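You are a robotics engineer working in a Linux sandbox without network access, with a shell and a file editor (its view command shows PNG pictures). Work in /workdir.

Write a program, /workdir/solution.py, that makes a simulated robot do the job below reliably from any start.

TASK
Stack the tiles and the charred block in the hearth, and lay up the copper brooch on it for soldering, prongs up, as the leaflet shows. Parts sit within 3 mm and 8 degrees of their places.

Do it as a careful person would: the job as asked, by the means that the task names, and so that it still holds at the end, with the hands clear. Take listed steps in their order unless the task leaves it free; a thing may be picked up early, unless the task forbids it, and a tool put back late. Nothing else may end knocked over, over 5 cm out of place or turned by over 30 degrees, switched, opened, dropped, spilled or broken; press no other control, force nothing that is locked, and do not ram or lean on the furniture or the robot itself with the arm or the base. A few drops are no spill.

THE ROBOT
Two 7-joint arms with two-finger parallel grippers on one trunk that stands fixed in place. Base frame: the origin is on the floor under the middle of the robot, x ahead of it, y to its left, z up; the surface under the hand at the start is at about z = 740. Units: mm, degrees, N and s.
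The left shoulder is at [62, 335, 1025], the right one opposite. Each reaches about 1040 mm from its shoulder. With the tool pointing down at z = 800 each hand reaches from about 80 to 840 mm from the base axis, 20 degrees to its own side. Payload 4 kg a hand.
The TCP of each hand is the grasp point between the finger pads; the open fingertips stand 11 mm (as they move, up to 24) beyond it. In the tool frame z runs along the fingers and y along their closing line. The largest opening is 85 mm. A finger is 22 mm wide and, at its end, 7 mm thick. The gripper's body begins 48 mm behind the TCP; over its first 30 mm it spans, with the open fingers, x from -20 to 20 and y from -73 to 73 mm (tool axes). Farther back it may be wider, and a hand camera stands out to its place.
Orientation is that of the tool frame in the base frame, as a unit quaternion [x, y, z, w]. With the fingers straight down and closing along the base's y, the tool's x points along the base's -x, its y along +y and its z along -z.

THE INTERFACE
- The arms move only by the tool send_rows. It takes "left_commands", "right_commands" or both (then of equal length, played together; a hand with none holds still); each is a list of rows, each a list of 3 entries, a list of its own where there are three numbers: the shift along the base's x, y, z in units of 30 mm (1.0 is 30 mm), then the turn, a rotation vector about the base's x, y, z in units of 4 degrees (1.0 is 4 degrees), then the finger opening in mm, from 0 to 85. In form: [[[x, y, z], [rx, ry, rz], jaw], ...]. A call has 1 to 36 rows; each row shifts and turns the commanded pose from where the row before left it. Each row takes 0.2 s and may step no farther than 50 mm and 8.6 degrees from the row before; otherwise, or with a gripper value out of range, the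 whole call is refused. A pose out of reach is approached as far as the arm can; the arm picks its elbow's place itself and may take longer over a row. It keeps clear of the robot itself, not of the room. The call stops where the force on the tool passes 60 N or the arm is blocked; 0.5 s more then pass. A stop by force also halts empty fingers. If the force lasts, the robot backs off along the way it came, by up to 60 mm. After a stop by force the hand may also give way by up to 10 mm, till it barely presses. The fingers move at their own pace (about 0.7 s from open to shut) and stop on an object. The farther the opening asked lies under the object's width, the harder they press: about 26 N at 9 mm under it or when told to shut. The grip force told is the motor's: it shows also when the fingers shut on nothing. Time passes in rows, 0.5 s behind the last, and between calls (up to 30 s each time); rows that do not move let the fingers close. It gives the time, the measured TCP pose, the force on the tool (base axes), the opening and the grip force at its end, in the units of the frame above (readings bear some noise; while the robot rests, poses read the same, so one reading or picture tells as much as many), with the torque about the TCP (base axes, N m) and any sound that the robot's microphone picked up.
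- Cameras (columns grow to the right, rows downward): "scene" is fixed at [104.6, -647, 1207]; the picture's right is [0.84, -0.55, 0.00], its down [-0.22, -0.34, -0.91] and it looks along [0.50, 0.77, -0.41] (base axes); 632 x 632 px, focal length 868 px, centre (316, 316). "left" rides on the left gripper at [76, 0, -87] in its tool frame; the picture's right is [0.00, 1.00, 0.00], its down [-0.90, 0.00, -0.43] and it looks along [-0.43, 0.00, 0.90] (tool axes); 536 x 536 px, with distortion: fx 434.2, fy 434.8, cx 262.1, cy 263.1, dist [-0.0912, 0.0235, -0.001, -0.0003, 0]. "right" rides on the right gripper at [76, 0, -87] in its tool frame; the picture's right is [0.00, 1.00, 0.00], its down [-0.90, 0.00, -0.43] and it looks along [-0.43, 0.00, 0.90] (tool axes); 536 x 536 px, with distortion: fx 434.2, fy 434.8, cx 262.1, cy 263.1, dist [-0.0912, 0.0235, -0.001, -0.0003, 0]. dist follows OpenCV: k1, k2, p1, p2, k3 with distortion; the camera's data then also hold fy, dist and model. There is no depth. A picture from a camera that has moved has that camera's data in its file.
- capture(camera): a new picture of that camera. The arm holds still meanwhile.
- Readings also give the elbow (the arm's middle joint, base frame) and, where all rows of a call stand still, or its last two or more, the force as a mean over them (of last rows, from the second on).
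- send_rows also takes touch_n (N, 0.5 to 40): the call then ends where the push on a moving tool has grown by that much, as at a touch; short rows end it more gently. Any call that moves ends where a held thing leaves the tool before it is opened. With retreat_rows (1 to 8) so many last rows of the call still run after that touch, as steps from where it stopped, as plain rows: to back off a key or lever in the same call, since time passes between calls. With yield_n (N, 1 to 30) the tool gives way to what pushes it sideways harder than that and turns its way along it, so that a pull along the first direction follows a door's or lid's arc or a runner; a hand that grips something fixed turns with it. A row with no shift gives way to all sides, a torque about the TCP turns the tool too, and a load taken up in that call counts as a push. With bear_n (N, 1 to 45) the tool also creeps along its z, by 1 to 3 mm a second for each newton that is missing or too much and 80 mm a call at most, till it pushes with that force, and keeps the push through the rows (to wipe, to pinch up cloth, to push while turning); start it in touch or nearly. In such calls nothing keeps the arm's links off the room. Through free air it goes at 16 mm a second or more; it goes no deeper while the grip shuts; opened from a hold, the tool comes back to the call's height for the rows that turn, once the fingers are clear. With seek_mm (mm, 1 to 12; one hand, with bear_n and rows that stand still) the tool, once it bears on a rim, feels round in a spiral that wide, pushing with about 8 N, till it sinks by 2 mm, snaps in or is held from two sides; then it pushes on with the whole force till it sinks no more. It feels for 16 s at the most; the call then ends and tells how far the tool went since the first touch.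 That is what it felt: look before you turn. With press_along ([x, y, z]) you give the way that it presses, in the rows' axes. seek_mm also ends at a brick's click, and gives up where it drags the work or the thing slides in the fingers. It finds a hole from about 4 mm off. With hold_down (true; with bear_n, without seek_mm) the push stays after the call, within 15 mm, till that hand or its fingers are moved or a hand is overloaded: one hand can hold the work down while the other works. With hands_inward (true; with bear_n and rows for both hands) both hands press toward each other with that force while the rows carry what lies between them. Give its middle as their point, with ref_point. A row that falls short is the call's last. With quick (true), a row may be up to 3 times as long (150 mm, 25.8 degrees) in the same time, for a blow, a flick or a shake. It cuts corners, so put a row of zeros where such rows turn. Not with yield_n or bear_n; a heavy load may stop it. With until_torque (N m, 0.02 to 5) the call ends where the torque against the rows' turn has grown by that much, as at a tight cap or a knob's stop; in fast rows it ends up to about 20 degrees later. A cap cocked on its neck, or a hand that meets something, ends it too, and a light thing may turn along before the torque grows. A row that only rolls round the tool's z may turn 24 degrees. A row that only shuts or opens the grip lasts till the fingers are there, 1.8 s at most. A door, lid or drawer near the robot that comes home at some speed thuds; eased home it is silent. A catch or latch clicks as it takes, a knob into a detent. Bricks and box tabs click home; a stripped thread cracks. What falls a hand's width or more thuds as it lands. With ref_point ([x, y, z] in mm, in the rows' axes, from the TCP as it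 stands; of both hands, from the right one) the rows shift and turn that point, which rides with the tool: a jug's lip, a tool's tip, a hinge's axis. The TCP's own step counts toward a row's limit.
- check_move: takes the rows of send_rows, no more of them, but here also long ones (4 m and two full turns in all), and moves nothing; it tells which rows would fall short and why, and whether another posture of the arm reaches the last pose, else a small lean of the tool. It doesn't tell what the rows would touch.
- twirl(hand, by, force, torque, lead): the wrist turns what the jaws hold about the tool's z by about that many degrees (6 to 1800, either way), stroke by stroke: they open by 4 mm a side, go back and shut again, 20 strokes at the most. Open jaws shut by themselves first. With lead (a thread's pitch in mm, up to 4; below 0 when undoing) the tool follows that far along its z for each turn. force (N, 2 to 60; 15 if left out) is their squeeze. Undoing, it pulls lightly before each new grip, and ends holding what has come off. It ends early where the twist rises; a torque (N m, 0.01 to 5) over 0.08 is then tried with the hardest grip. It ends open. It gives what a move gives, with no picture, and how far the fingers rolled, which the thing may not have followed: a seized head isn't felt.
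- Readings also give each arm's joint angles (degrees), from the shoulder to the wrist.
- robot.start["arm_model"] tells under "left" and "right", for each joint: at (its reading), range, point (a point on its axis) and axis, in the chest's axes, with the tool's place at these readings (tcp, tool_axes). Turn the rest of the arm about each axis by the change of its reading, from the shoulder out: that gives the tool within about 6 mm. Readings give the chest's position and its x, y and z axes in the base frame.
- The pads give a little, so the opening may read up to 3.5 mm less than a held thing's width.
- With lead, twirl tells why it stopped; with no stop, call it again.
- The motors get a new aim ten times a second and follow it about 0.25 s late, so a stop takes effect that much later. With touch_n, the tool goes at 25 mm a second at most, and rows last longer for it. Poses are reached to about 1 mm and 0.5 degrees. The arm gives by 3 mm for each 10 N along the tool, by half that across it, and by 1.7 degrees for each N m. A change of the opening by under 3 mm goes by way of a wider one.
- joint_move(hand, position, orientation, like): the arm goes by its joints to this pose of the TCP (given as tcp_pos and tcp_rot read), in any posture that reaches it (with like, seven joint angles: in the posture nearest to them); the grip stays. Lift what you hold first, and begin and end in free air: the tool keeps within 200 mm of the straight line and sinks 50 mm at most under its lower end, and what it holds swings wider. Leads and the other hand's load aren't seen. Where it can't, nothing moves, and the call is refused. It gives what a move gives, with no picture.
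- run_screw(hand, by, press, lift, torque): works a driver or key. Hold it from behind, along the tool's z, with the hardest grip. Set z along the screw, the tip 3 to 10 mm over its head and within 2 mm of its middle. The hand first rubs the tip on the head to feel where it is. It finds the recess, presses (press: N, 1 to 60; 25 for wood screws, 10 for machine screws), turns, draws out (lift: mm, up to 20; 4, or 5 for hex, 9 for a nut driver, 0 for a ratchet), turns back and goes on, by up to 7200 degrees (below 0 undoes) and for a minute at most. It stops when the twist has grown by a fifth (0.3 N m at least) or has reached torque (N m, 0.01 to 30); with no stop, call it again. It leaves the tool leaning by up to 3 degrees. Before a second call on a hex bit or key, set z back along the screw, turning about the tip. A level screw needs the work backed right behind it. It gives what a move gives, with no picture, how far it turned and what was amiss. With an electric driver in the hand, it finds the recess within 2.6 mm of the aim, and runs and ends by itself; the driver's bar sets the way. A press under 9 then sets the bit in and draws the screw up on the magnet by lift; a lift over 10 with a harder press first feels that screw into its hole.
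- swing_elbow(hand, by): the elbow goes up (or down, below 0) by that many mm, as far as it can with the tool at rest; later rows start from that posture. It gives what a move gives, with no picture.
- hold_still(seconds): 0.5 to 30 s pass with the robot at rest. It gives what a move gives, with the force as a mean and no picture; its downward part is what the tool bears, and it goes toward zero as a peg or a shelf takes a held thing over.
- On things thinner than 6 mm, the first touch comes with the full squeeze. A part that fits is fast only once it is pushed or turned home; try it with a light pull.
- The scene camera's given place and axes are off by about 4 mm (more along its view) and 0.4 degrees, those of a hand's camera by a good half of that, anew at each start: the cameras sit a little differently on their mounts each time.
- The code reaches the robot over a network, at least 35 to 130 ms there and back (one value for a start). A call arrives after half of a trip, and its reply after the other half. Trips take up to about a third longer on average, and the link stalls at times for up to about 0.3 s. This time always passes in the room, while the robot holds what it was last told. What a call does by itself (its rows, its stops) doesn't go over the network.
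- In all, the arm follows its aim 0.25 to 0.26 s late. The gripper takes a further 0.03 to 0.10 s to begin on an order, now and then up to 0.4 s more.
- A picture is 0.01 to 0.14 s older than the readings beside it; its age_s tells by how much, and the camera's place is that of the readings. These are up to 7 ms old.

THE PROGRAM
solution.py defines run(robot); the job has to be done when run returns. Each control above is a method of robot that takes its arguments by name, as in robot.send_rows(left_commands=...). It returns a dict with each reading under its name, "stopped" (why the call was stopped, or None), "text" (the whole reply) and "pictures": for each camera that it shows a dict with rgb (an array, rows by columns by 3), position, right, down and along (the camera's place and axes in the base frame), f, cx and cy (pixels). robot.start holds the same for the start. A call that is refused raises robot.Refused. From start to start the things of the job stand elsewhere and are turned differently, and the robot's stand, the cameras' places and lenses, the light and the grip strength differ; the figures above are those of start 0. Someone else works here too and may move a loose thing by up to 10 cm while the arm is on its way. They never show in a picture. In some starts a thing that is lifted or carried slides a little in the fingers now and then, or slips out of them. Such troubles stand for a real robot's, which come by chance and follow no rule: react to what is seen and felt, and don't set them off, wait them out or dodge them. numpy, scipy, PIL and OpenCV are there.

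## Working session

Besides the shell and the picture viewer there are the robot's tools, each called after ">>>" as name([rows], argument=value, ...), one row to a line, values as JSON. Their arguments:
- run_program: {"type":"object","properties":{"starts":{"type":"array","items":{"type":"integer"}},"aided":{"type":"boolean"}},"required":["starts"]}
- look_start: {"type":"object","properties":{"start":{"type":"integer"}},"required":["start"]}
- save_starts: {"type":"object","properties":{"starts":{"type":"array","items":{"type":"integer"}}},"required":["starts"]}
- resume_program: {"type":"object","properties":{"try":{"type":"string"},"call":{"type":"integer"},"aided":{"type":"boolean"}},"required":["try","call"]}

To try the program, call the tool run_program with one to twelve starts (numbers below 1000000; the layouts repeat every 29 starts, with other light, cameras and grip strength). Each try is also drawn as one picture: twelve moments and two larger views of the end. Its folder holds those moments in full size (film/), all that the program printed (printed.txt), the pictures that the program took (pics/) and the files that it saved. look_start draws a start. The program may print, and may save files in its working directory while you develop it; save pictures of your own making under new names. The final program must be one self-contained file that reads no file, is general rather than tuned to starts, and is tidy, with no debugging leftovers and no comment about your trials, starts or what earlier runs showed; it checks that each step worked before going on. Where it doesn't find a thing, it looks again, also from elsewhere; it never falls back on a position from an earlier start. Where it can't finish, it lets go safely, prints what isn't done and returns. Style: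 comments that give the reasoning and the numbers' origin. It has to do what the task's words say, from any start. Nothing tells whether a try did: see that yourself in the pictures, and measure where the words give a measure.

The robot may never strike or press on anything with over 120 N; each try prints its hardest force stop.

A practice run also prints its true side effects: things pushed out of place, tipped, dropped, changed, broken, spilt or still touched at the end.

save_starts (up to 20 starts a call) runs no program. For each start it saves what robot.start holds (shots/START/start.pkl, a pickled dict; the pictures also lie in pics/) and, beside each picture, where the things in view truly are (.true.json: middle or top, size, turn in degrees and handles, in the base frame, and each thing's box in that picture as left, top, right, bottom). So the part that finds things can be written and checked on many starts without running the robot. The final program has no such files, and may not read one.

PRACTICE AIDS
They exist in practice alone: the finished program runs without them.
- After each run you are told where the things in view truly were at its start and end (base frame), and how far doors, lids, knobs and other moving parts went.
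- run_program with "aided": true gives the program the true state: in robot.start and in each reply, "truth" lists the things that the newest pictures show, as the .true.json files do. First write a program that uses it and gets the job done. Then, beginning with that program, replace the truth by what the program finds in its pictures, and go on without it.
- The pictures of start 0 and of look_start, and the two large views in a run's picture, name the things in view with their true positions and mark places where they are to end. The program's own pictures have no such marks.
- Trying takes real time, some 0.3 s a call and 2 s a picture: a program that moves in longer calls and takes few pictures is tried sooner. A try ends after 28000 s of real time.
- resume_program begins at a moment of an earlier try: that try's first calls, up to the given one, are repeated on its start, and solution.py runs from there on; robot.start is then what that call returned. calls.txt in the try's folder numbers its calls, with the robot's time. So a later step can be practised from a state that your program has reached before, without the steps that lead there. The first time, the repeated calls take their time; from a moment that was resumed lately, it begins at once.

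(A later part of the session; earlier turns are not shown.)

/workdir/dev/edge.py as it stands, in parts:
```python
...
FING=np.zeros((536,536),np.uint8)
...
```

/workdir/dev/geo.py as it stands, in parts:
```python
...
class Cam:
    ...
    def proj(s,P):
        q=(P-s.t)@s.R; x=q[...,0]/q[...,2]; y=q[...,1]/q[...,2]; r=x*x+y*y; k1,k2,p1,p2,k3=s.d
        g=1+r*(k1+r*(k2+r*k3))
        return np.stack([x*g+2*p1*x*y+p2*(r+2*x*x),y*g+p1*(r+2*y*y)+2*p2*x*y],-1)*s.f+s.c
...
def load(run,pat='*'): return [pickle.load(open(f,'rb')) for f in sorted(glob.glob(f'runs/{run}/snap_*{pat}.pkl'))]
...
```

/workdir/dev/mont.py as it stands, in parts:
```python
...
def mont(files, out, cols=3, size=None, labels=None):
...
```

View /workdir/view/a.png

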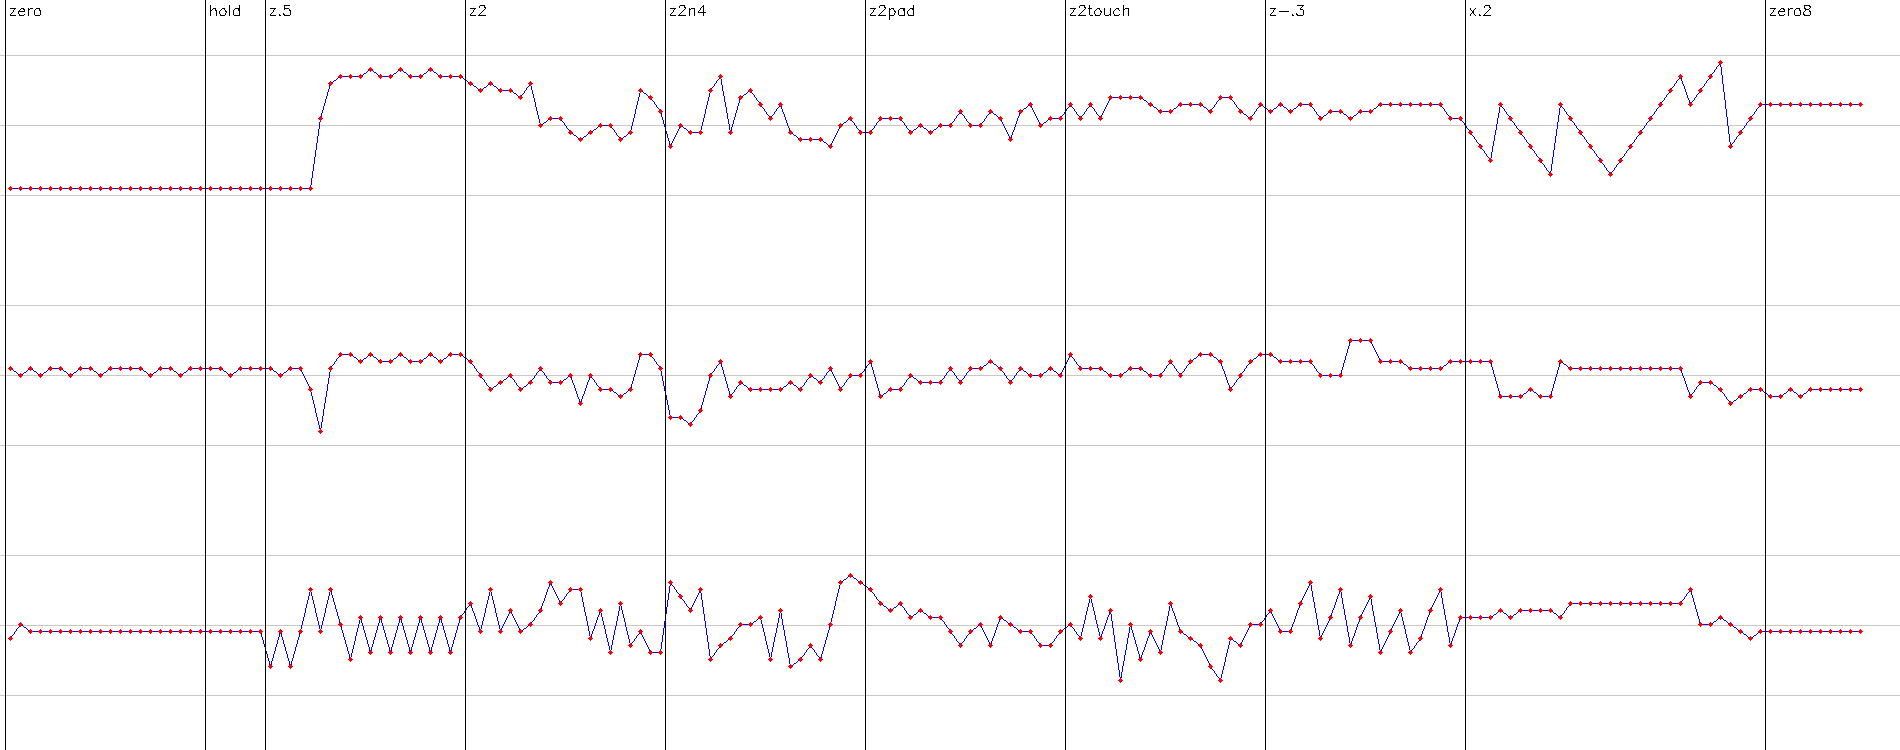

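```bash
cd /workdir; cat > dev/lay.py <<'E'
from edge import *; from mont import mont
import json
out=[]
for i in range(29):
    d=pickle.load(open(f'shots/{i}/start.pkl','rb'))
    k=.36; half=(520,330); U,V=np.meshgrid(np.arange(-half[0],half[0],1/k),np.arange(half[1],-half[1],-1/k))
    P=np.stack([680+V,60-U,740+0*U],-1); im=np.zeros(U.shape+(3,),np.uint8)
    for h in('scene','right','left'):
        c=Cam(d['pictures'][h]); m=c.proj(P).astype(np.float32); q=(P-c.t)@c.R
        ok=(m>0).all(-1)&(m<c.rgb.shape[0]-1).all(-1)&(q[...,2]>0)&(np.hypot(q[...,0],q[...,1])<1.5*q[...,2])
        if h!='scene': ok&=cv2.remap(FING,m[...,0],m[...,1],cv2.INTER_NEAREST)==0
        im[ok]=cv2.remap(cv2.GaussianBlur(c.rgb,(0,0),1),m[...,0],m[...,1],cv2.INTER_LINEAR)[ok][:,::-1]
    for y,col in((335,(0,255,0)),(-335,(255,100,0))): cv2.circle(im,(int((60-y+half[0])*k),int((680+half[1]-62)*k)),int(720*k),col,1)
    for t in json.load(open(f'shots/{i}/pics/000_scene.true.json'))['things']:
        if 'link' in t['name'] or 'pend' in t['name']: continue
        cv2.circle(im,(int((60-t['centre'][1]+half[0])*k),int((680+half[1]-t['centre'][0])*k)),4,(0,255,255),1)
    out.append(im)
mont(out,'view/a.png',5,None,list(range(29)))
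E
python3 dev/lay.py
```

```text
(no output)
```

View /workdir/view/a.png

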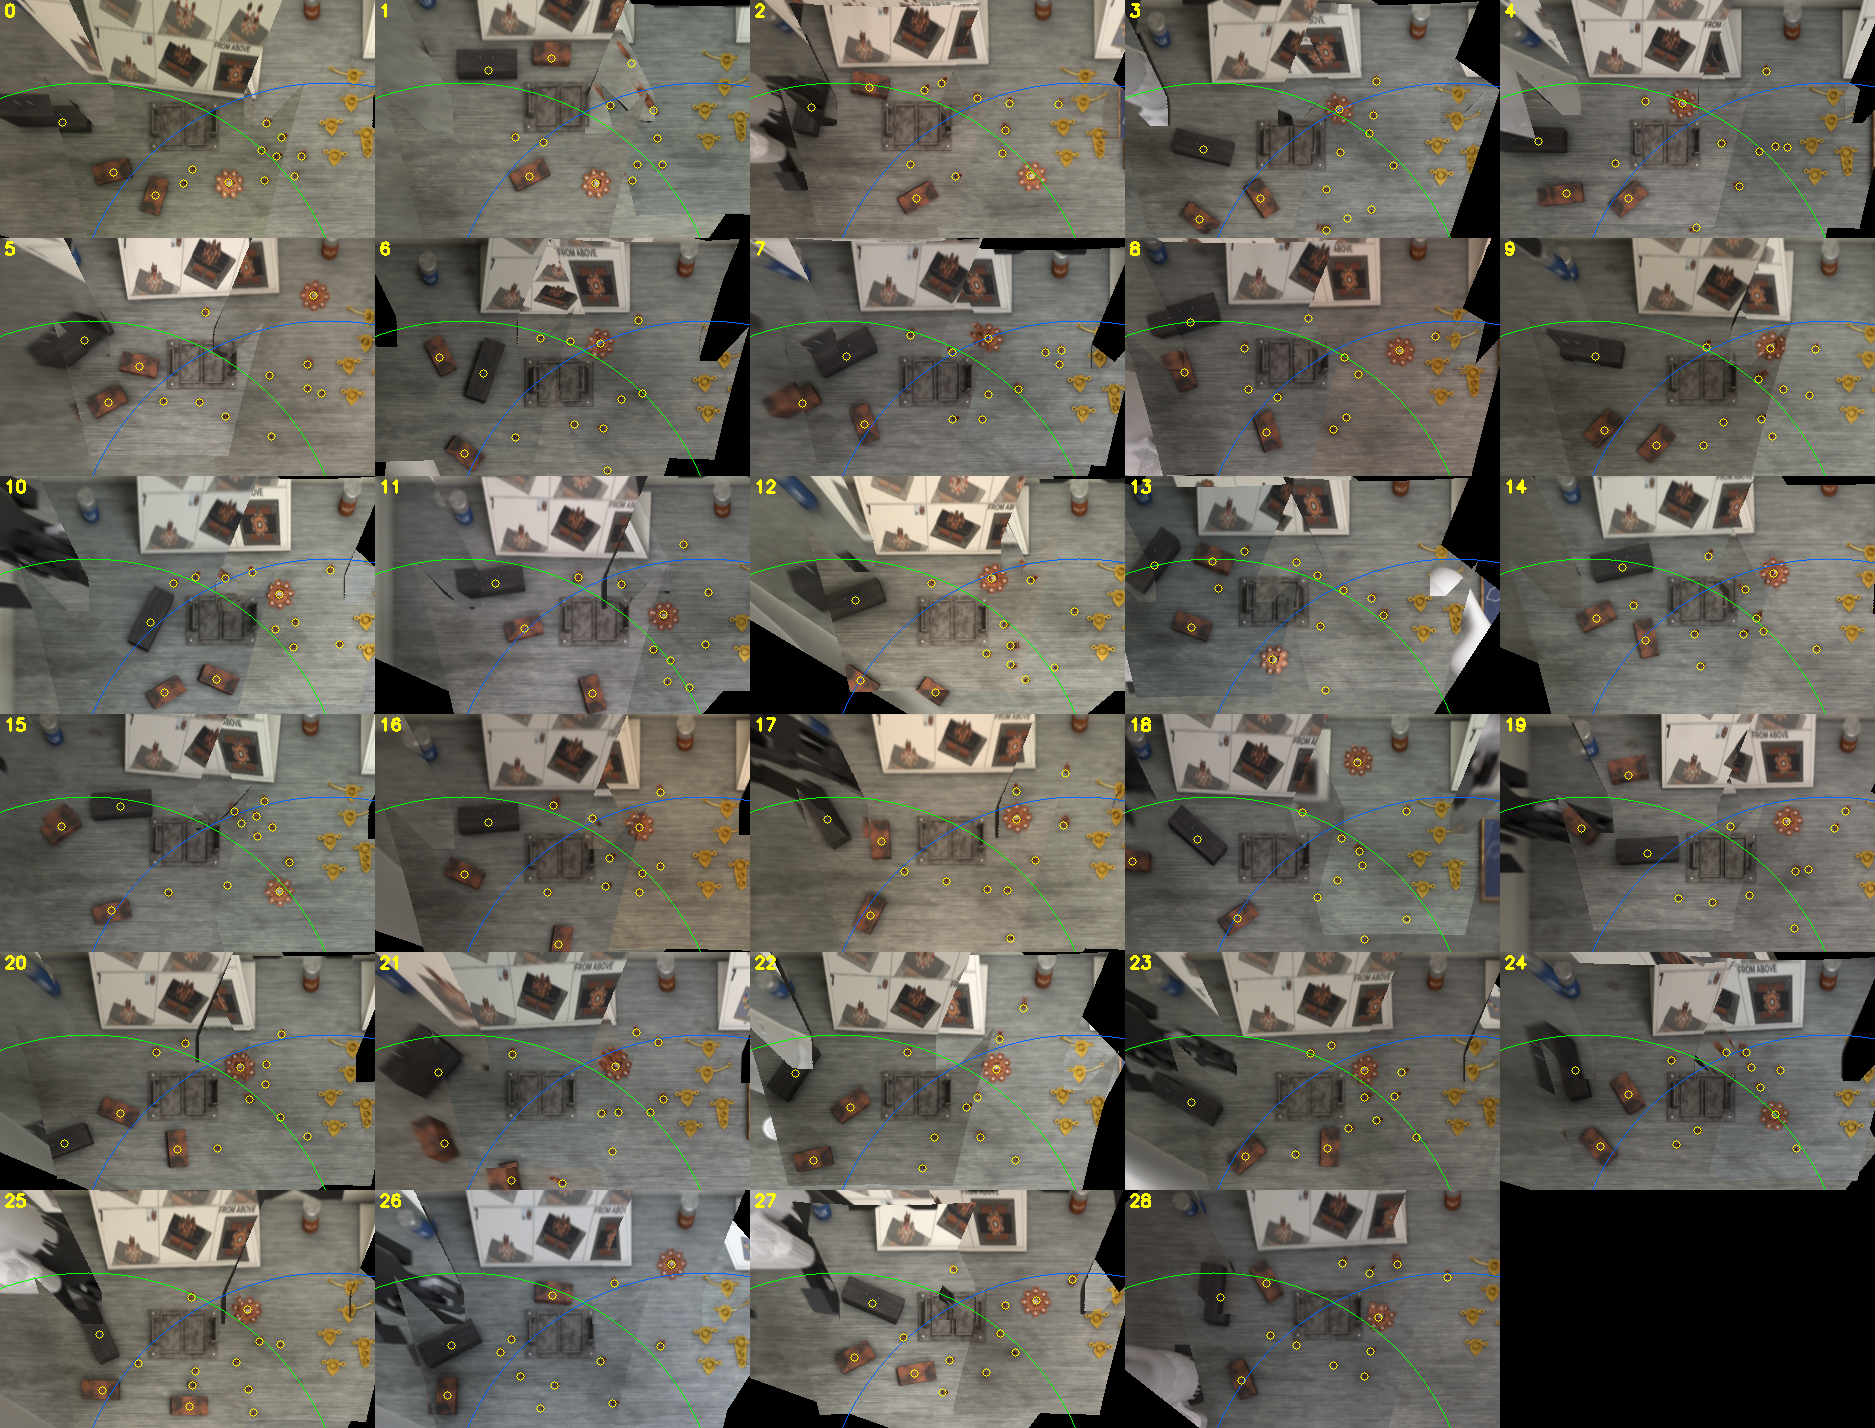

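```bash
cd /workdir; cat > dev/col.py <<'E'
from edge import *; from mont import mont
out=[]
for i,h in((2,'left'),(8,'right'),(18,'left'),(26,'right'),(16,'left')):
    d=pickle.load(open(f'shots/{i}/start.pkl','rb')); rgb=d['pictures'][h]['rgb']
    l=np.log(cv2.GaussianBlur(rgb.astype(np.float32),(0,0),.8)+6); ok=FING==0
    a=l[...,0]-l[...,1]; b=l[...,1]-l[...,2]; L=l[...,1]
    a-=np.median(a[:330]); b-=np.median(b[:330]); L=L-np.median(L[:330])
    cm=lambda v,lo,hi: cv2.applyColorMap(np.clip((v-lo)/(hi-lo)*255,0,255).astype(np.uint8),cv2.COLORMAP_TURBO)
    out.append([rgb[:,:,::-1],cm(a,-.1,.7),cm(b,-.2,1.),cm(L,-1.2,.8)])
mont([o[k] for k in range(4) for o in out],'view/a.png',5,380)
ims=[]
for i in(1,21,5):
    d=pickle.load(open(f'shots/{i}/start.pkl','rb')); c=Cam(d['pictures']['scene']); t=np.array(d['right_tcp_pos'])
    for ax in((0,) if i==5 else (1,) if i==1 else (0,)):
        U,V=np.meshgrid(np.arange(-130,130,.5),np.arange(300,-40,-.5)); P=np.stack([t[0]-U*(ax==0),t[1]+U*(ax==1),t[2]+V],-1); m=c.proj(P).astype(np.float32)
        im=cv2.remap(c.rgb,m[...,0],m[...,1],cv2.INTER_CUBIC)[:,:,::-1]; im=(255*(im/255.)**.6).astype(np.uint8).copy()
        for u in range(-120,130,20):
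            cv2.putText(im,str(u),(2*(u+130)-10,12),0,.35,(0,0,255))
            for v in range(-40,300,20): cv2.circle(im,(2*(u+130),2*(300-v)),1,(0,255,255),-1); cv2.putText(im,str(v),(0,2*(300-v)),0,.35,(0,0,255))
        ims.append(im)
mont(ims,'view/b.png',3)
E
python3 dev/col.py
```

```text
(no output)
```

View /workdir/view/a.png

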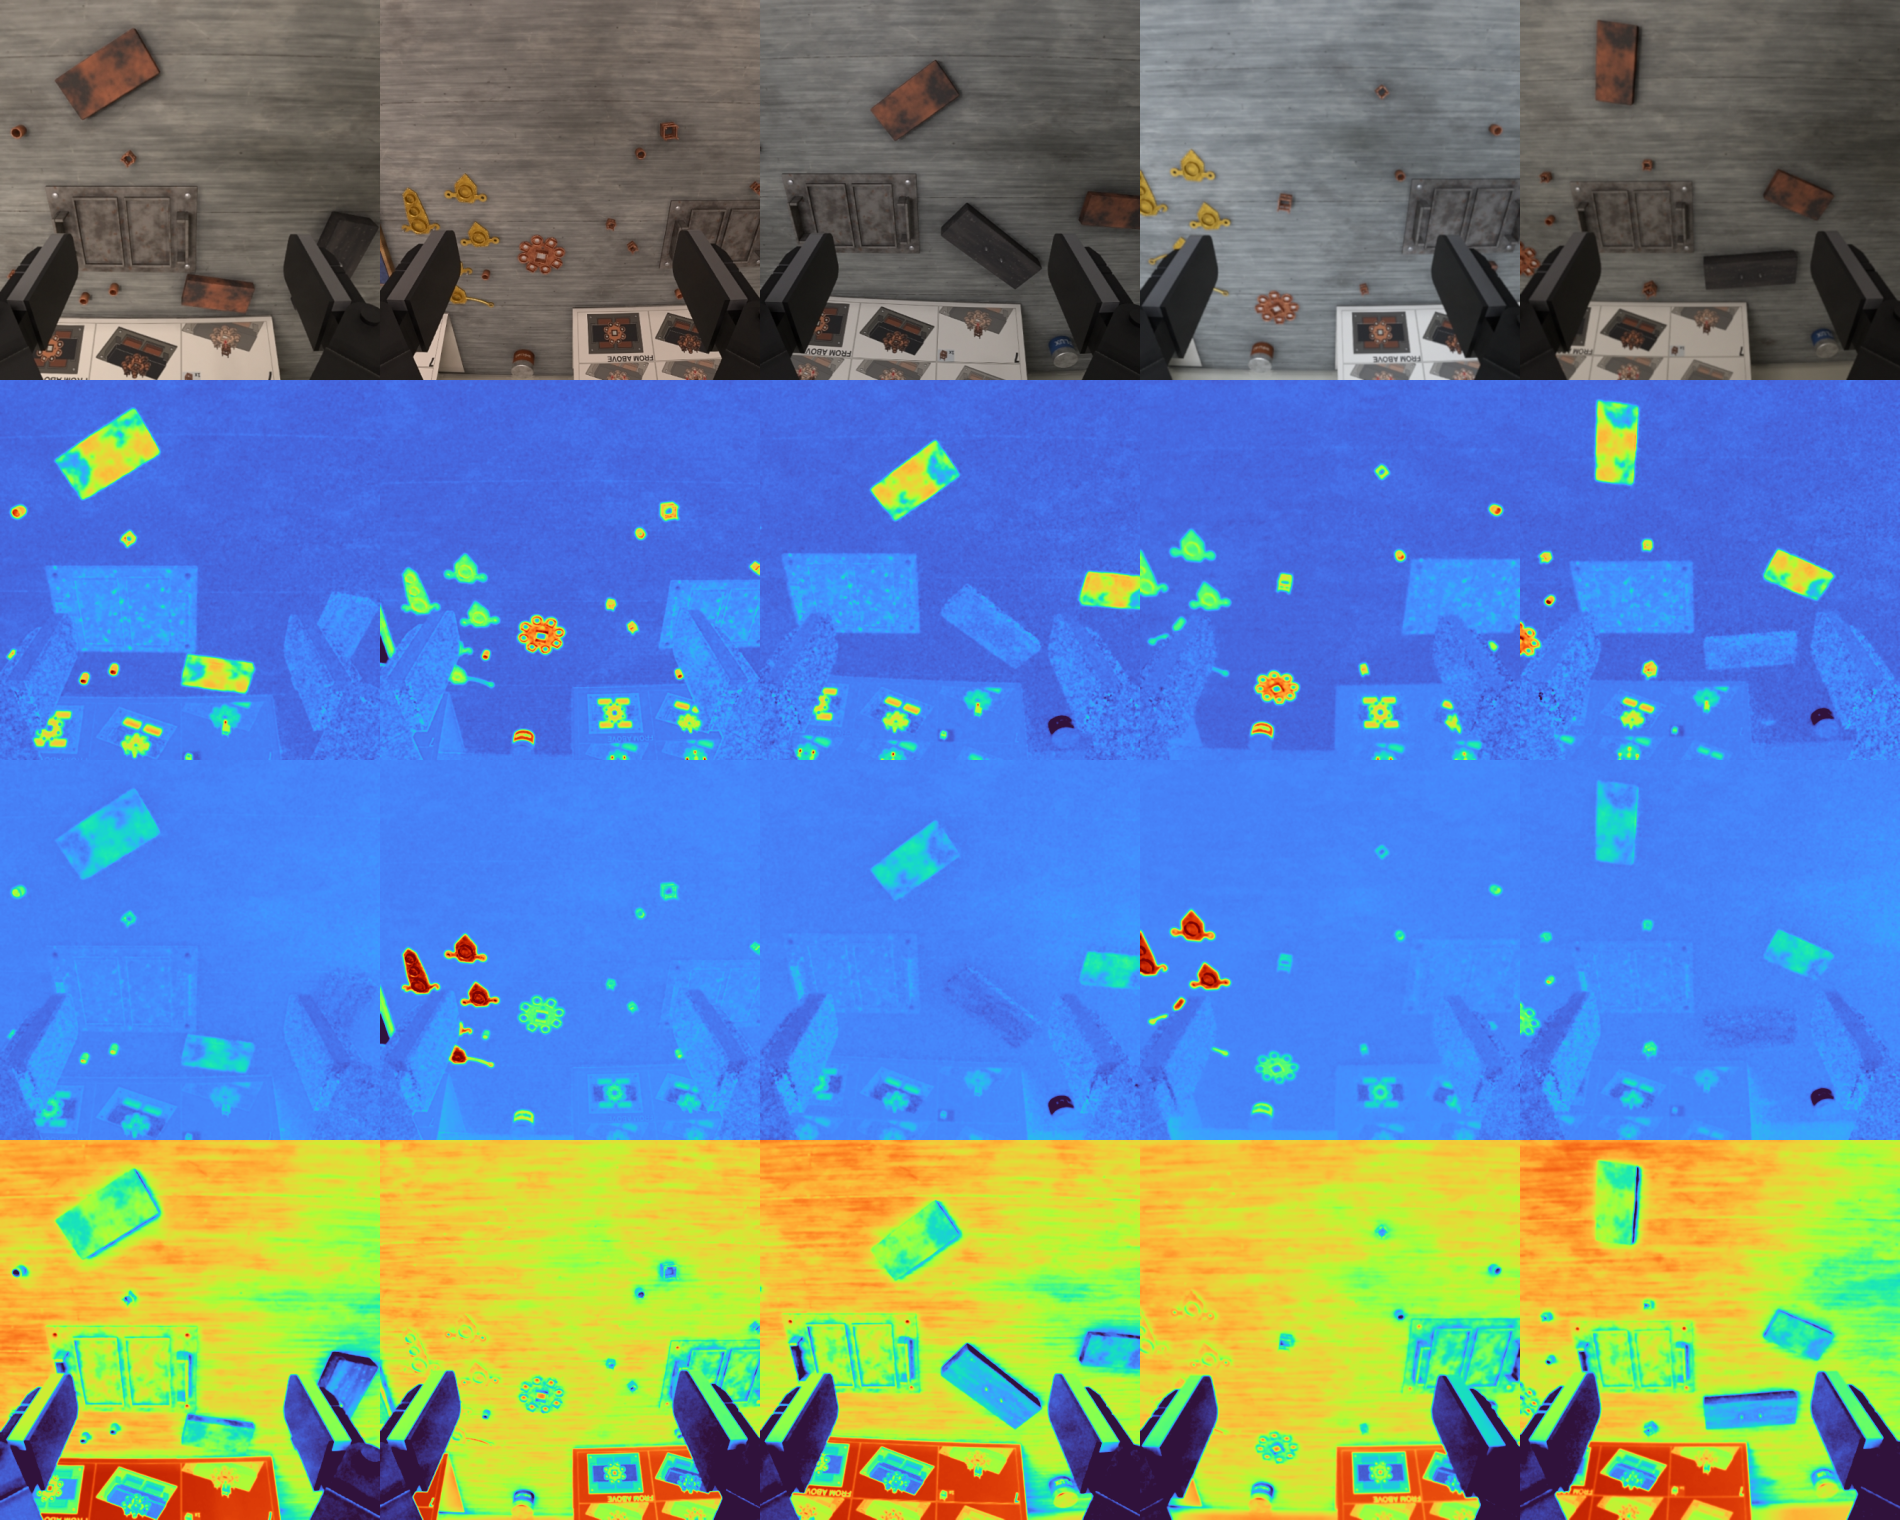

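View /workdir/view/b.png

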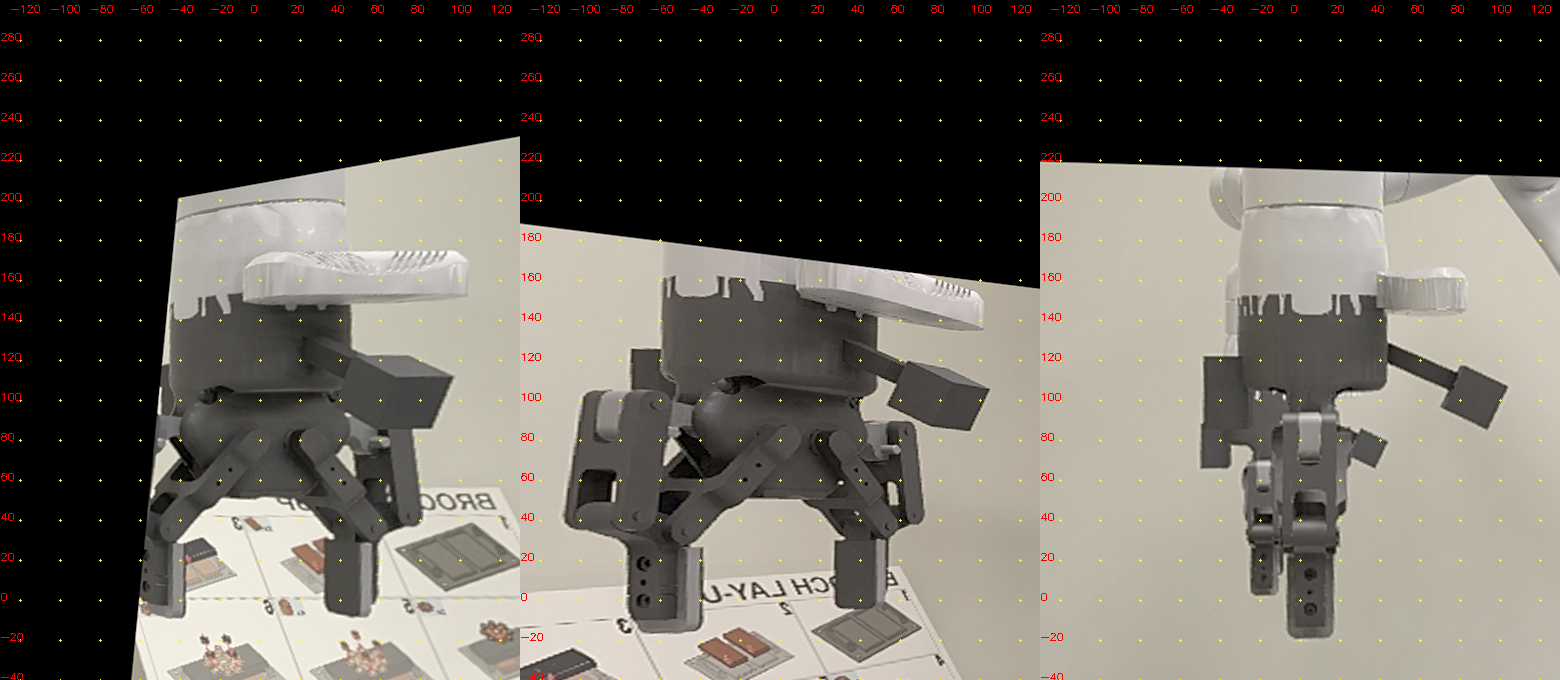

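```bash
cd /workdir; df -h . | tail -1; python3 - <<'E'
import sys; sys.path.insert(0,'dev')
from edge import *
for p in load('003_start0')[8:22]+load('004_start0')[10:32:2]:
    l=np.log(cv2.GaussianBlur(p['rgb'].astype(np.float32),(0,0),2)+6)[:325]
    a=l[...,0]-l[...,1]; b=l[...,1]-l[...,2]; t=a<np.percentile(a,20)+.025
    print(p['name'],p['hand'],np.percentile(a,[2,10,20,50]),np.median(b[t]).round(3),np.percentile(np.exp(l[...,1][t]),[2,50,98]).round(0), p['rgb'].mean().round(0))
E
cat runs/004_start0/pics/002_left.json; tail -3 runs/004_start0/calls.txt; ls runs/004_start0/pics | head
```

```text
/dev/vda        252G  1.6G   80G   2% /
hearth left [0.004 0.006 0.008 0.014] 0.159 [ 79. 136. 160.] 103.0
hearth left [0.003 0.006 0.007 0.016] 0.158 [ 61. 120. 142.] 80.0
hearthtop left [0.003 0.005 0.006 0.01 ] 0.154 [ 92. 124. 151.] 87.0
plate left [0.003 0.006 0.007 0.011] 0.164 [ 71. 123. 149.] 88.0
plate left [0.003 0.006 0.007 0.012] 0.162 [ 72. 117. 140.] 80.0
platetop left [0.003 0.005 0.006 0.01 ] 0.155 [109. 132. 149.] 97.0
tube left [0.002 0.006 0.008 0.013] 0.16 [ 64. 107. 150.] 83.0
tile left [0.003 0.006 0.008 0.011] 0.16 [ 65. 122. 153.] 86.0
block left [0.002 0.005 0.007 0.011] 0.161 [ 45. 111. 138.] 75.0
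block left [0.002 0.005 0.007 0.012] 0.159 [ 37. 102. 126.] 64.0
large right [0.011 0.014 0.015 0.02 ] 0.108 [ 81. 135. 166.] 105.0
large right [0.011 0.014 0.015 0.019] 0.108 [ 72. 119. 149.] 89.0
small right [0.012 0.015 0.016 0.019] 0.111 [ 76. 115. 144.] 92.0
small right [0.012 0.014 0.015 0.019] 0.109 [ 79. 113. 145.] 88.0
hearth left [0.002 0.005 0.007 0.012] 0.168 [ 64.  98. 130.] 83.0
block left [0.001 0.004 0.005 0.009] 0.162 [ 46.  96. 114.] 64.0
block left [0.004 0.007 0.008 0.011] 0.163 [ 33. 101. 122.] 71.0
tile left [0.001 0.003 0.005 0.009] 0.16 [ 65. 117. 143.] 82.0
tile left [0.003 0.005 0.007 0.01 ] 0.161 [ 61. 117. 140.] 86.0
hearth right [0.014 0.016 0.018 0.022] 0.109 [ 76. 115. 147.] 99.0
hearth right [0.014 0.017 0.018 0.022] 0.109 [ 73. 119. 152.] 99.0
hearth right [0.014 0.017 0.018 0.023] 0.11 [ 69. 112. 162.] 94.0
plate right [0.012 0.015 0.017 0.021] 0.116 [ 73. 105. 152.] 95.0
plate right [0.012 0.015 0.016 0.021] 0.108 [ 81. 126. 151.] 92.0
plate right [0.012 0.015 0.016 0.02 ] 0.117 [ 76. 106. 144.] 93.0
{"position": [526.8, 90.2, 1013.4], "right": [0.0003, 1.0, -0.0006], "down": [0.9021, -0.0, 0.4315], "along": [0.4315, -0.0006, -0.9021], "f": 434.2, "cx": 262.1, "cy": 263.1, "fy": 434.8, "dist": [-0.0912, 0.0235, -0.001, -0.0003, 0], "model": "radial", "age_s": 0.024}92 100.6 s send_rows
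93 100.6 s check_move
94 100.7 s check_move
000_left.json
000_left.png
000_right.json
000_right.png
000_scene.json
000_scene.png
002_left.json
002_left.png
004_left.json
004_left.png
```

```bash
cd /workdir && ls . dev view runs | head -120 && cat dev/base.py dev/geo.py dev/edge.py
```

```text
.:
dev
pics
runs
shots
solution.py
start0
view

dev:
all.pkl
base.py
col.py
edge.py
f1.py
f2.py
f3.py
geo.py
hearth.pkl
lay.py
mont.py
plate.pkl

runs:
003_start0
004_start0
005_start0
006_start0

view:
a.png
b.png
c.png
import numpy as np, cv2, pickle, json
from scipy.spatial.transform import Rotation as Rot
DOWN=Rot.from_quat([0,1,0,0])
def ori(yaw=0,pitch=0):
    return Rot.from_euler('z',yaw,degrees=True)*Rot.from_euler('y',-pitch,degrees=True)*DOWN
class Bot:
    def __init__(s,robot):
        s.r=robot; s.last=robot.start; s.jaw={h:min(85,robot.start[h+'_width']) for h in('left','right')}; s.n=0; s.log=[]
    def pose(s,h): return np.array(s.last[h+'_tcp_pos']),Rot.from_quat(s.last[h+'_tcp_rot'])
    def go(s,h,p=None,R=None,jaw=None,step=45,**kw):
        p0,R0=s.pose(h)
        p=p0 if p is None else np.array(p,float); R=R0 if R is None else R
        if jaw is not None: s.jaw[h]=jaw
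        d=p-p0; rv=(R*R0.inv()).as_rotvec(degrees=True)
        n=int(max(1,np.ceil(np.linalg.norm(d)/step),np.ceil(np.linalg.norm(rv)/8)))
        rows=[[list(d/n/30),list(rv/n/4),s.jaw[h]]]*n
        for i in range(0,n,36):
            s.last=s.r.send_rows(**{h+'_commands':rows[i:i+36]},**kw)
        p1,R1=s.pose(h)
        print(h,'go',p.round(1),'err',(p1-p).round(1),(R1*R.inv()).as_rotvec(degrees=True).round(2),s.last['stopped'],'F',s.last[h+'_contact_force'],'w',s.last[h+'_width'],s.last[h+'_grip_force'],'J',s.last[h+'_joint angles'],'t',s.last['t'],list(s.last.get('pictures',{})))
        return s.last
    def snap(s,h,name):
        r=s.r.capture(camera=h); pic=r['pictures'][h]
        d=dict(pic); d['name']=name; d['hand']=h; d['truth']=r.get('truth')
        d['reading']={k:v for k,v in r.items() if k not in('pictures','text','truth')}
        d['last']={k:v for k,v in s.last.items() if k not in('pictures','text','truth')}
        pickle.dump(d,open(f'snap_{s.n:03d}_{name}.pkl','wb')); cv2.imwrite(f'snap_{s.n:03d}_{name}.png',pic['rgb'][:,:,::-1]); s.n+=1
        return r
import numpy as np, cv2, pickle, glob
from scipy.spatial.transform import Rotation as Rot
np.set_printoptions(suppress=True,precision=3,linewidth=200)
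class Cam:
    def __init__(s,p,mount=None):
        s.rgb=p['rgb']; A=np.c_[p['right'],p['down'],p['along']]
        s.R=Rot.from_matrix(A).as_matrix(); s.t=np.array(p['position'],float)
        s.f=np.array([p['f'],p.get('fy',p['f'])]); s.c=np.array([p['cx'],p['cy']]); s.d=np.array(p.get('dist',[0]*5))
        if mount is not None:
            s.t=s.t+s.R@mount[:3]; s.R=s.R@Rot.from_rotvec(mount[3:],degrees=True).as_matrix()
    def proj(s,P):
        q=(P-s.t)@s.R; x=q[...,0]/q[...,2]; y=q[...,1]/q[...,2]; r=x*x+y*y; k1,k2,p1,p2,k3=s.d
        g=1+r*(k1+r*(k2+r*k3))
        return np.stack([x*g+2*p1*x*y+p2*(r+2*x*x),y*g+p1*(r+2*y*y)+2*p2*x*y],-1)*s.f+s.c
    def ray(s,uv):
        n=cv2.undistortPoints(np.array(uv,float).reshape(-1,1,2),np.array([[s.f[0],0,s.c[0]],[0,s.f[1],s.c[1]],[0,0,1]]),s.d).reshape(-1,2)
        return np.c_[n,np.ones(len(n))]@s.R.T
    def back(s,uv,z):
        d=s.ray(uv); return s.t+d*((z-s.t[2])/d[:,2])[:,None]
    def ortho(s,c,yaw,z,half,k):
        u=np.arange(-half[0]*k,half[0]*k+1)/k; v=np.arange(half[1]*k,-half[1]*k-1,-1)/k
        U,V=np.meshgrid(u,v); a=np.radians(yaw)
        P=np.stack([c[0]+U*np.cos(a)-V*np.sin(a),c[1]+U*np.sin(a)+V*np.cos(a),np.full(U.shape,z)],-1)
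        m=s.proj(P).astype(np.float32)
        return cv2.remap(s.rgb,m[...,0],m[...,1],cv2.INTER_CUBIC)[:,:,::-1].copy()
def load(run,pat='*'): return [pickle.load(open(f,'rb')) for f in sorted(glob.glob(f'runs/{run}/snap_*{pat}.pkl'))]
def grid(im,half,k,step):
    for u in np.arange(-(half[0]//step)*step,half[0]+1,step):
        x=int(round((u+half[0])*k)); cv2.line(im,(x,0),(x,12),(0,255,255)); cv2.putText(im,'%g'%u,(x-8,24),0,.4,(0,255,255))
        for v in np.arange(-(half[1]//step)*step,half[1]+1,step):
            y=int(round((half[1]-v)*k)); cv2.circle(im,(x,y),1,(255,255,0),-1); cv2.putText(im,'%g'%v,(2,y+4),0,.4,(0,255,255))
    return im
from geo import *
from scipy.ndimage import map_coordinates
def rz(a):
    c,s=np.cos(np.radians(a)),np.sin(np.radians(a)); return np.array([[c,-s,0],[s,c,0],[0,0,1.]])
class Solid:
    def __init__(s,round,outer,z,at=(0,0),yaw=0,inner=None,n=None,skip=''):
        s.round=round; s.outer=np.ones(2)*outer; s.inner=None if inner is None else np.ones(2)*inner; s.z=z; s.at=np.array([*at,0.]); s.R=rz(yaw); s.n=n; s.skip=skip
    def span(s,o,d,h):
        o=o[:,:2]/h; d=d[:,:2]/h
        if s.round:
            a=(d*d).sum(1)+1e-12; b=(o*d).sum(1); q=b*b-a*((o*o).sum(1)-1); r=np.sqrt(np.maximum(q,0))
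            return np.where(q>0,(-b-r)/a,np.inf),np.where(q>0,(-b+r)/a,-np.inf)
        d=np.where(abs(d)<1e-9,1e-9,d); a,b=(-1-o)/d,(1-o)/d
        return np.minimum(a,b).max(1),np.maximum(a,b).min(1)
    def hides(s,P,eye,e=0.08):
        if s.z[1]<=s.z[0]: return np.zeros(len(P),bool)
        o=(P-s.at)@s.R; d=(eye-P)@s.R; dz=np.where(abs(d[:,2])<1e-9,1e-9,d[:,2])
        a,b=(s.z[0]+e-o[:,2])/dz,(s.z[1]-e-o[:,2])/dz
        t0,t1=s.span(o,d,s.outer-e); t0=np.maximum(np.maximum(t0,np.minimum(a,b)),0); t1=np.minimum(np.minimum(t1,np.maximum(a,b)),1)
        hit=t0<t1
        if s.inner is not None:
            i0,i1=s.span(o,d,s.inner+e); hit&=~((i0<=t0)&(t1<=i1))
        return hit
    def holds(s,P,e=0.02):
        o=(P-s.at)@s.R
        size=lambda h:(np.linalg.norm if s.round else lambda v,axis:abs(v).max(axis))(o[:,:2]/h,axis=1)
        r=(size(s.outer+e)<1)&(o[:,2]>s.z[0])&(o[:,2]<s.z[1])
        return r if s.inner is None else r&(size(s.inner-e)>1)
    def edges(s,eye):
        P=[];T=[];Z=[];L=[]
        nx,ny,nz=s.n
        for nm,h in (('o',s.outer),('i',s.inner)):
            if h is None: continue
            if s.round:
                a=(np.arange(nx)+.5)*2*np.pi/nx; p=np.c_[np.cos(a),np.sin(a)]*h; t=np.c_[-np.sin(a),np.cos(a)]
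                e=((eye-s.at)@s.R)[:2]; b=np.arctan2(e[1],e[0]); w=np.arccos(min(1,h[0]/np.linalg.norm(e)))
                v=np.array([[np.cos(b+k*w),np.sin(b+k*w)] for k in(-1,1)])*h if nm=='o' else []
            else:
                u=(np.arange(nx)+1)/(nx+1)*2-1; w=(np.arange(ny)+1)/(ny+1)*2-1
                p=np.r_[np.c_[u,u*0+1],np.c_[u,u*0-1],np.c_[w*0+1,w],np.c_[w*0-1,w]]*h; t=np.r_[np.tile([1,0],(2*nx,1)),np.tile([0,1],(2*ny,1))]
                v=np.array([[1,1],[1,-1],[-1,1],[-1,-1]])*h
            for lv,z,dz in (('t',s.z[1],-.05),('b',s.z[0],.05)):
                if nm+lv in s.skip or (lv=='b' and s.z[0]==s.z[1]): continue
                P.append(np.c_[p,np.full(len(p),z)]); T.append(np.c_[t,np.zeros(len(p))]); Z+= [dz if s.z[0]<s.z[1] else .05]*len(p); L+=[nm+lv]*len(p)
            if nm+'v' in s.skip: continue
            for q in v:
                for k in range(nz):
                    P.append([[*q,s.z[0]+(k+1)/(nz+1)*(s.z[1]-s.z[0])]]); T.append([[0,0,1]]); Z.append(0); L.append(nm+'v')
        if not P: return np.zeros((0,3)),np.zeros((0,3)),np.zeros(0),[]
        return np.concatenate(P)@s.R.T+s.at,np.concatenate(T)@s.R.T,np.array(Z),L
def samples(solids,eye,vis=True):
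    E=[s.edges(eye) for s in solids]
    P=np.concatenate([e[0] for e in E]);T=np.concatenate([e[1] for e in E]);Z=np.concatenate([e[2] for e in E])
    if not vis: return P
    own=np.concatenate([[i]*len(e[0]) for i,e in enumerate(E)]); ok=np.ones(len(P),bool)
    for i,s in enumerate(solids):
        ok&=~(s.holds(P+np.c_[0*Z,0*Z,Z])&(own!=i))&~s.hides(P,eye)
    return P,T,ok,[f'{i}{l}' for i,e in enumerate(E) for l in e[3]]
def feat(rgb,sig=0.7):
    return cv2.GaussianBlur(np.sqrt(rgb.astype(np.float32)+4),(0,0),sig)
def search(img,uv,n,w):
    k=np.arange(-w-1,w+1.01,.5); q=(uv[:,None]+n[:,None]*k[None,:,None]); t=np.c_[-n[:,1],n[:,0]][:,None]
    pr=sum(np.stack([map_coordinates(img[...,c],[(q+t*j)[...,1],(q+t*j)[...,0]],order=1,mode='nearest') for c in range(3)],-1) for j in(-1,0,1))/3
    g=np.linalg.norm(pr[:,2:]-pr[:,:-2],axis=2); k=k[1:-1]
    pk=(g[:,1:-1]>g[:,:-2])&(g[:,1:-1]>=g[:,2:]); sc=np.where(pk,g[:,1:-1]*np.exp(-.5*(k[1:-1]/(w*.6))**2),0)
    j=sc.argmax(1)+1; i=np.arange(len(uv)); a,b,c=g[i,j-1],g[i,j],g[i,j+1]
    return k[j]+.25*(a-c)/np.minimum(a-2*b+c,-1e-6)*(sc.max(1)>0),np.where(sc.max(1)>0,b,0)
FING=np.zeros((536,536),np.uint8)
cv2.fillPoly(FING,[np.array([[0,400],[62,326],[108,326],[118,385],[70,536],[0,536]]),np.array([[536,410],[455,326],[408,326],[400,385],[465,536],[536,536]])],1)
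def bundle(pics,build,par,free,pose,ws=(6,4,3,2,2,1.5,1.5),cam=None,verbose=True):
    par=dict(par); imgs=[feat(p['rgb']) for p in pics]
    def getcam(i,q):
        h=pics[i]['hand'][0]; c=Cam(pics[i],np.array([q[f'{h}{k}'] for k in range(6)]))
        if cam: cam(c,i,q)
        return c
    for w in ws:
        obs=[]
        for i in range(len(pics)):
            S=build(par,i); c=getcam(i,par); R,t=pose(i,par); eye=(c.t-t)@R
            P,T,ok,L=samples(S,eye); uv=c.proj(P@R.T+t); d=c.proj((P+T*.05)@R.T+t)-uv; ln=np.linalg.norm(d,axis=1); n=np.c_[-d[:,1],d[:,0]]/ln[:,None]
            ok&=(uv>4).all(1)&(uv<531).all(1); ok[ok]&=FING[uv[ok,1].astype(int),uv[ok,0].astype(int)]==0
            off,st=search(imgs[i],uv[ok],n[ok],w); obs.append((eye,ok,n[ok],uv[ok]+n[ok]*off[:,None],st,np.array(L)[ok]))
        def res(q):
            out=[]; memo={}
            for i,(eye,ok,n,tg,st,L) in enumerate(obs):
                R,t=pose(i,q); k=pics[i].get('obj')
                if k not in memo: memo[k]=build(q,i)
                S=memo[k]; out.append(((getcam(i,q).proj(samples(S,eye,False)[ok]@R.T+t)-tg)*n).sum(1))
            return np.concatenate(out)
        r=res(par); J=np.stack([(res({**par,k:par[k]+1e-3})-r)/1e-3 for k in free],1); st=np.concatenate([o[4] for o in obs]); dx=np.zeros(len(free))
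        for it in range(8):
            e=r+J@dx; W=np.minimum(st/np.median(st),1.5)/(1+(e/(w/4))**2)
            Hh=J.T@(J*W[:,None])+np.eye(len(free))*.3; dx=-np.linalg.solve(Hh,J.T@(W*r))
        for k,v in zip(free,dx): par[k]+=v
    e=res(par)
    if verbose:
        sd=np.sqrt(np.diag(np.linalg.inv(Hh)))*.5
        print('n',len(e),'med',np.median(abs(e[st>0])).round(3),' '.join(f'{k}={par[k]:.2f}' + (f'({s:.2f})' if s>.04 else '') for k,s in zip(free,sd)))
    return par,getcam
def draw(c,S,R,t,k=3,crop=None):
    P,T,ok,L=samples(S,(c.t-t)@R); uv=c.proj(P[ok]@R.T+t)
    a=np.maximum(uv.min(0)-12,0).astype(int); b=np.minimum(uv.max(0)+12,536).astype(int)
    if crop: k=crop/max(b-a)
    im=cv2.resize(c.rgb[a[1]:b[1],a[0]:b[0],::-1],None,fx=k,fy=k,interpolation=cv2.INTER_CUBIC)
    for p in (uv-a+.5)*k-.5: cv2.circle(im,(int(p[0]*16),int(p[1]*16)),16,(255,255,0),-1,cv2.LINE_AA,4)
    return im
M0={f'{h}{k}':0. for h in 'lr' for k in range(6)}
```

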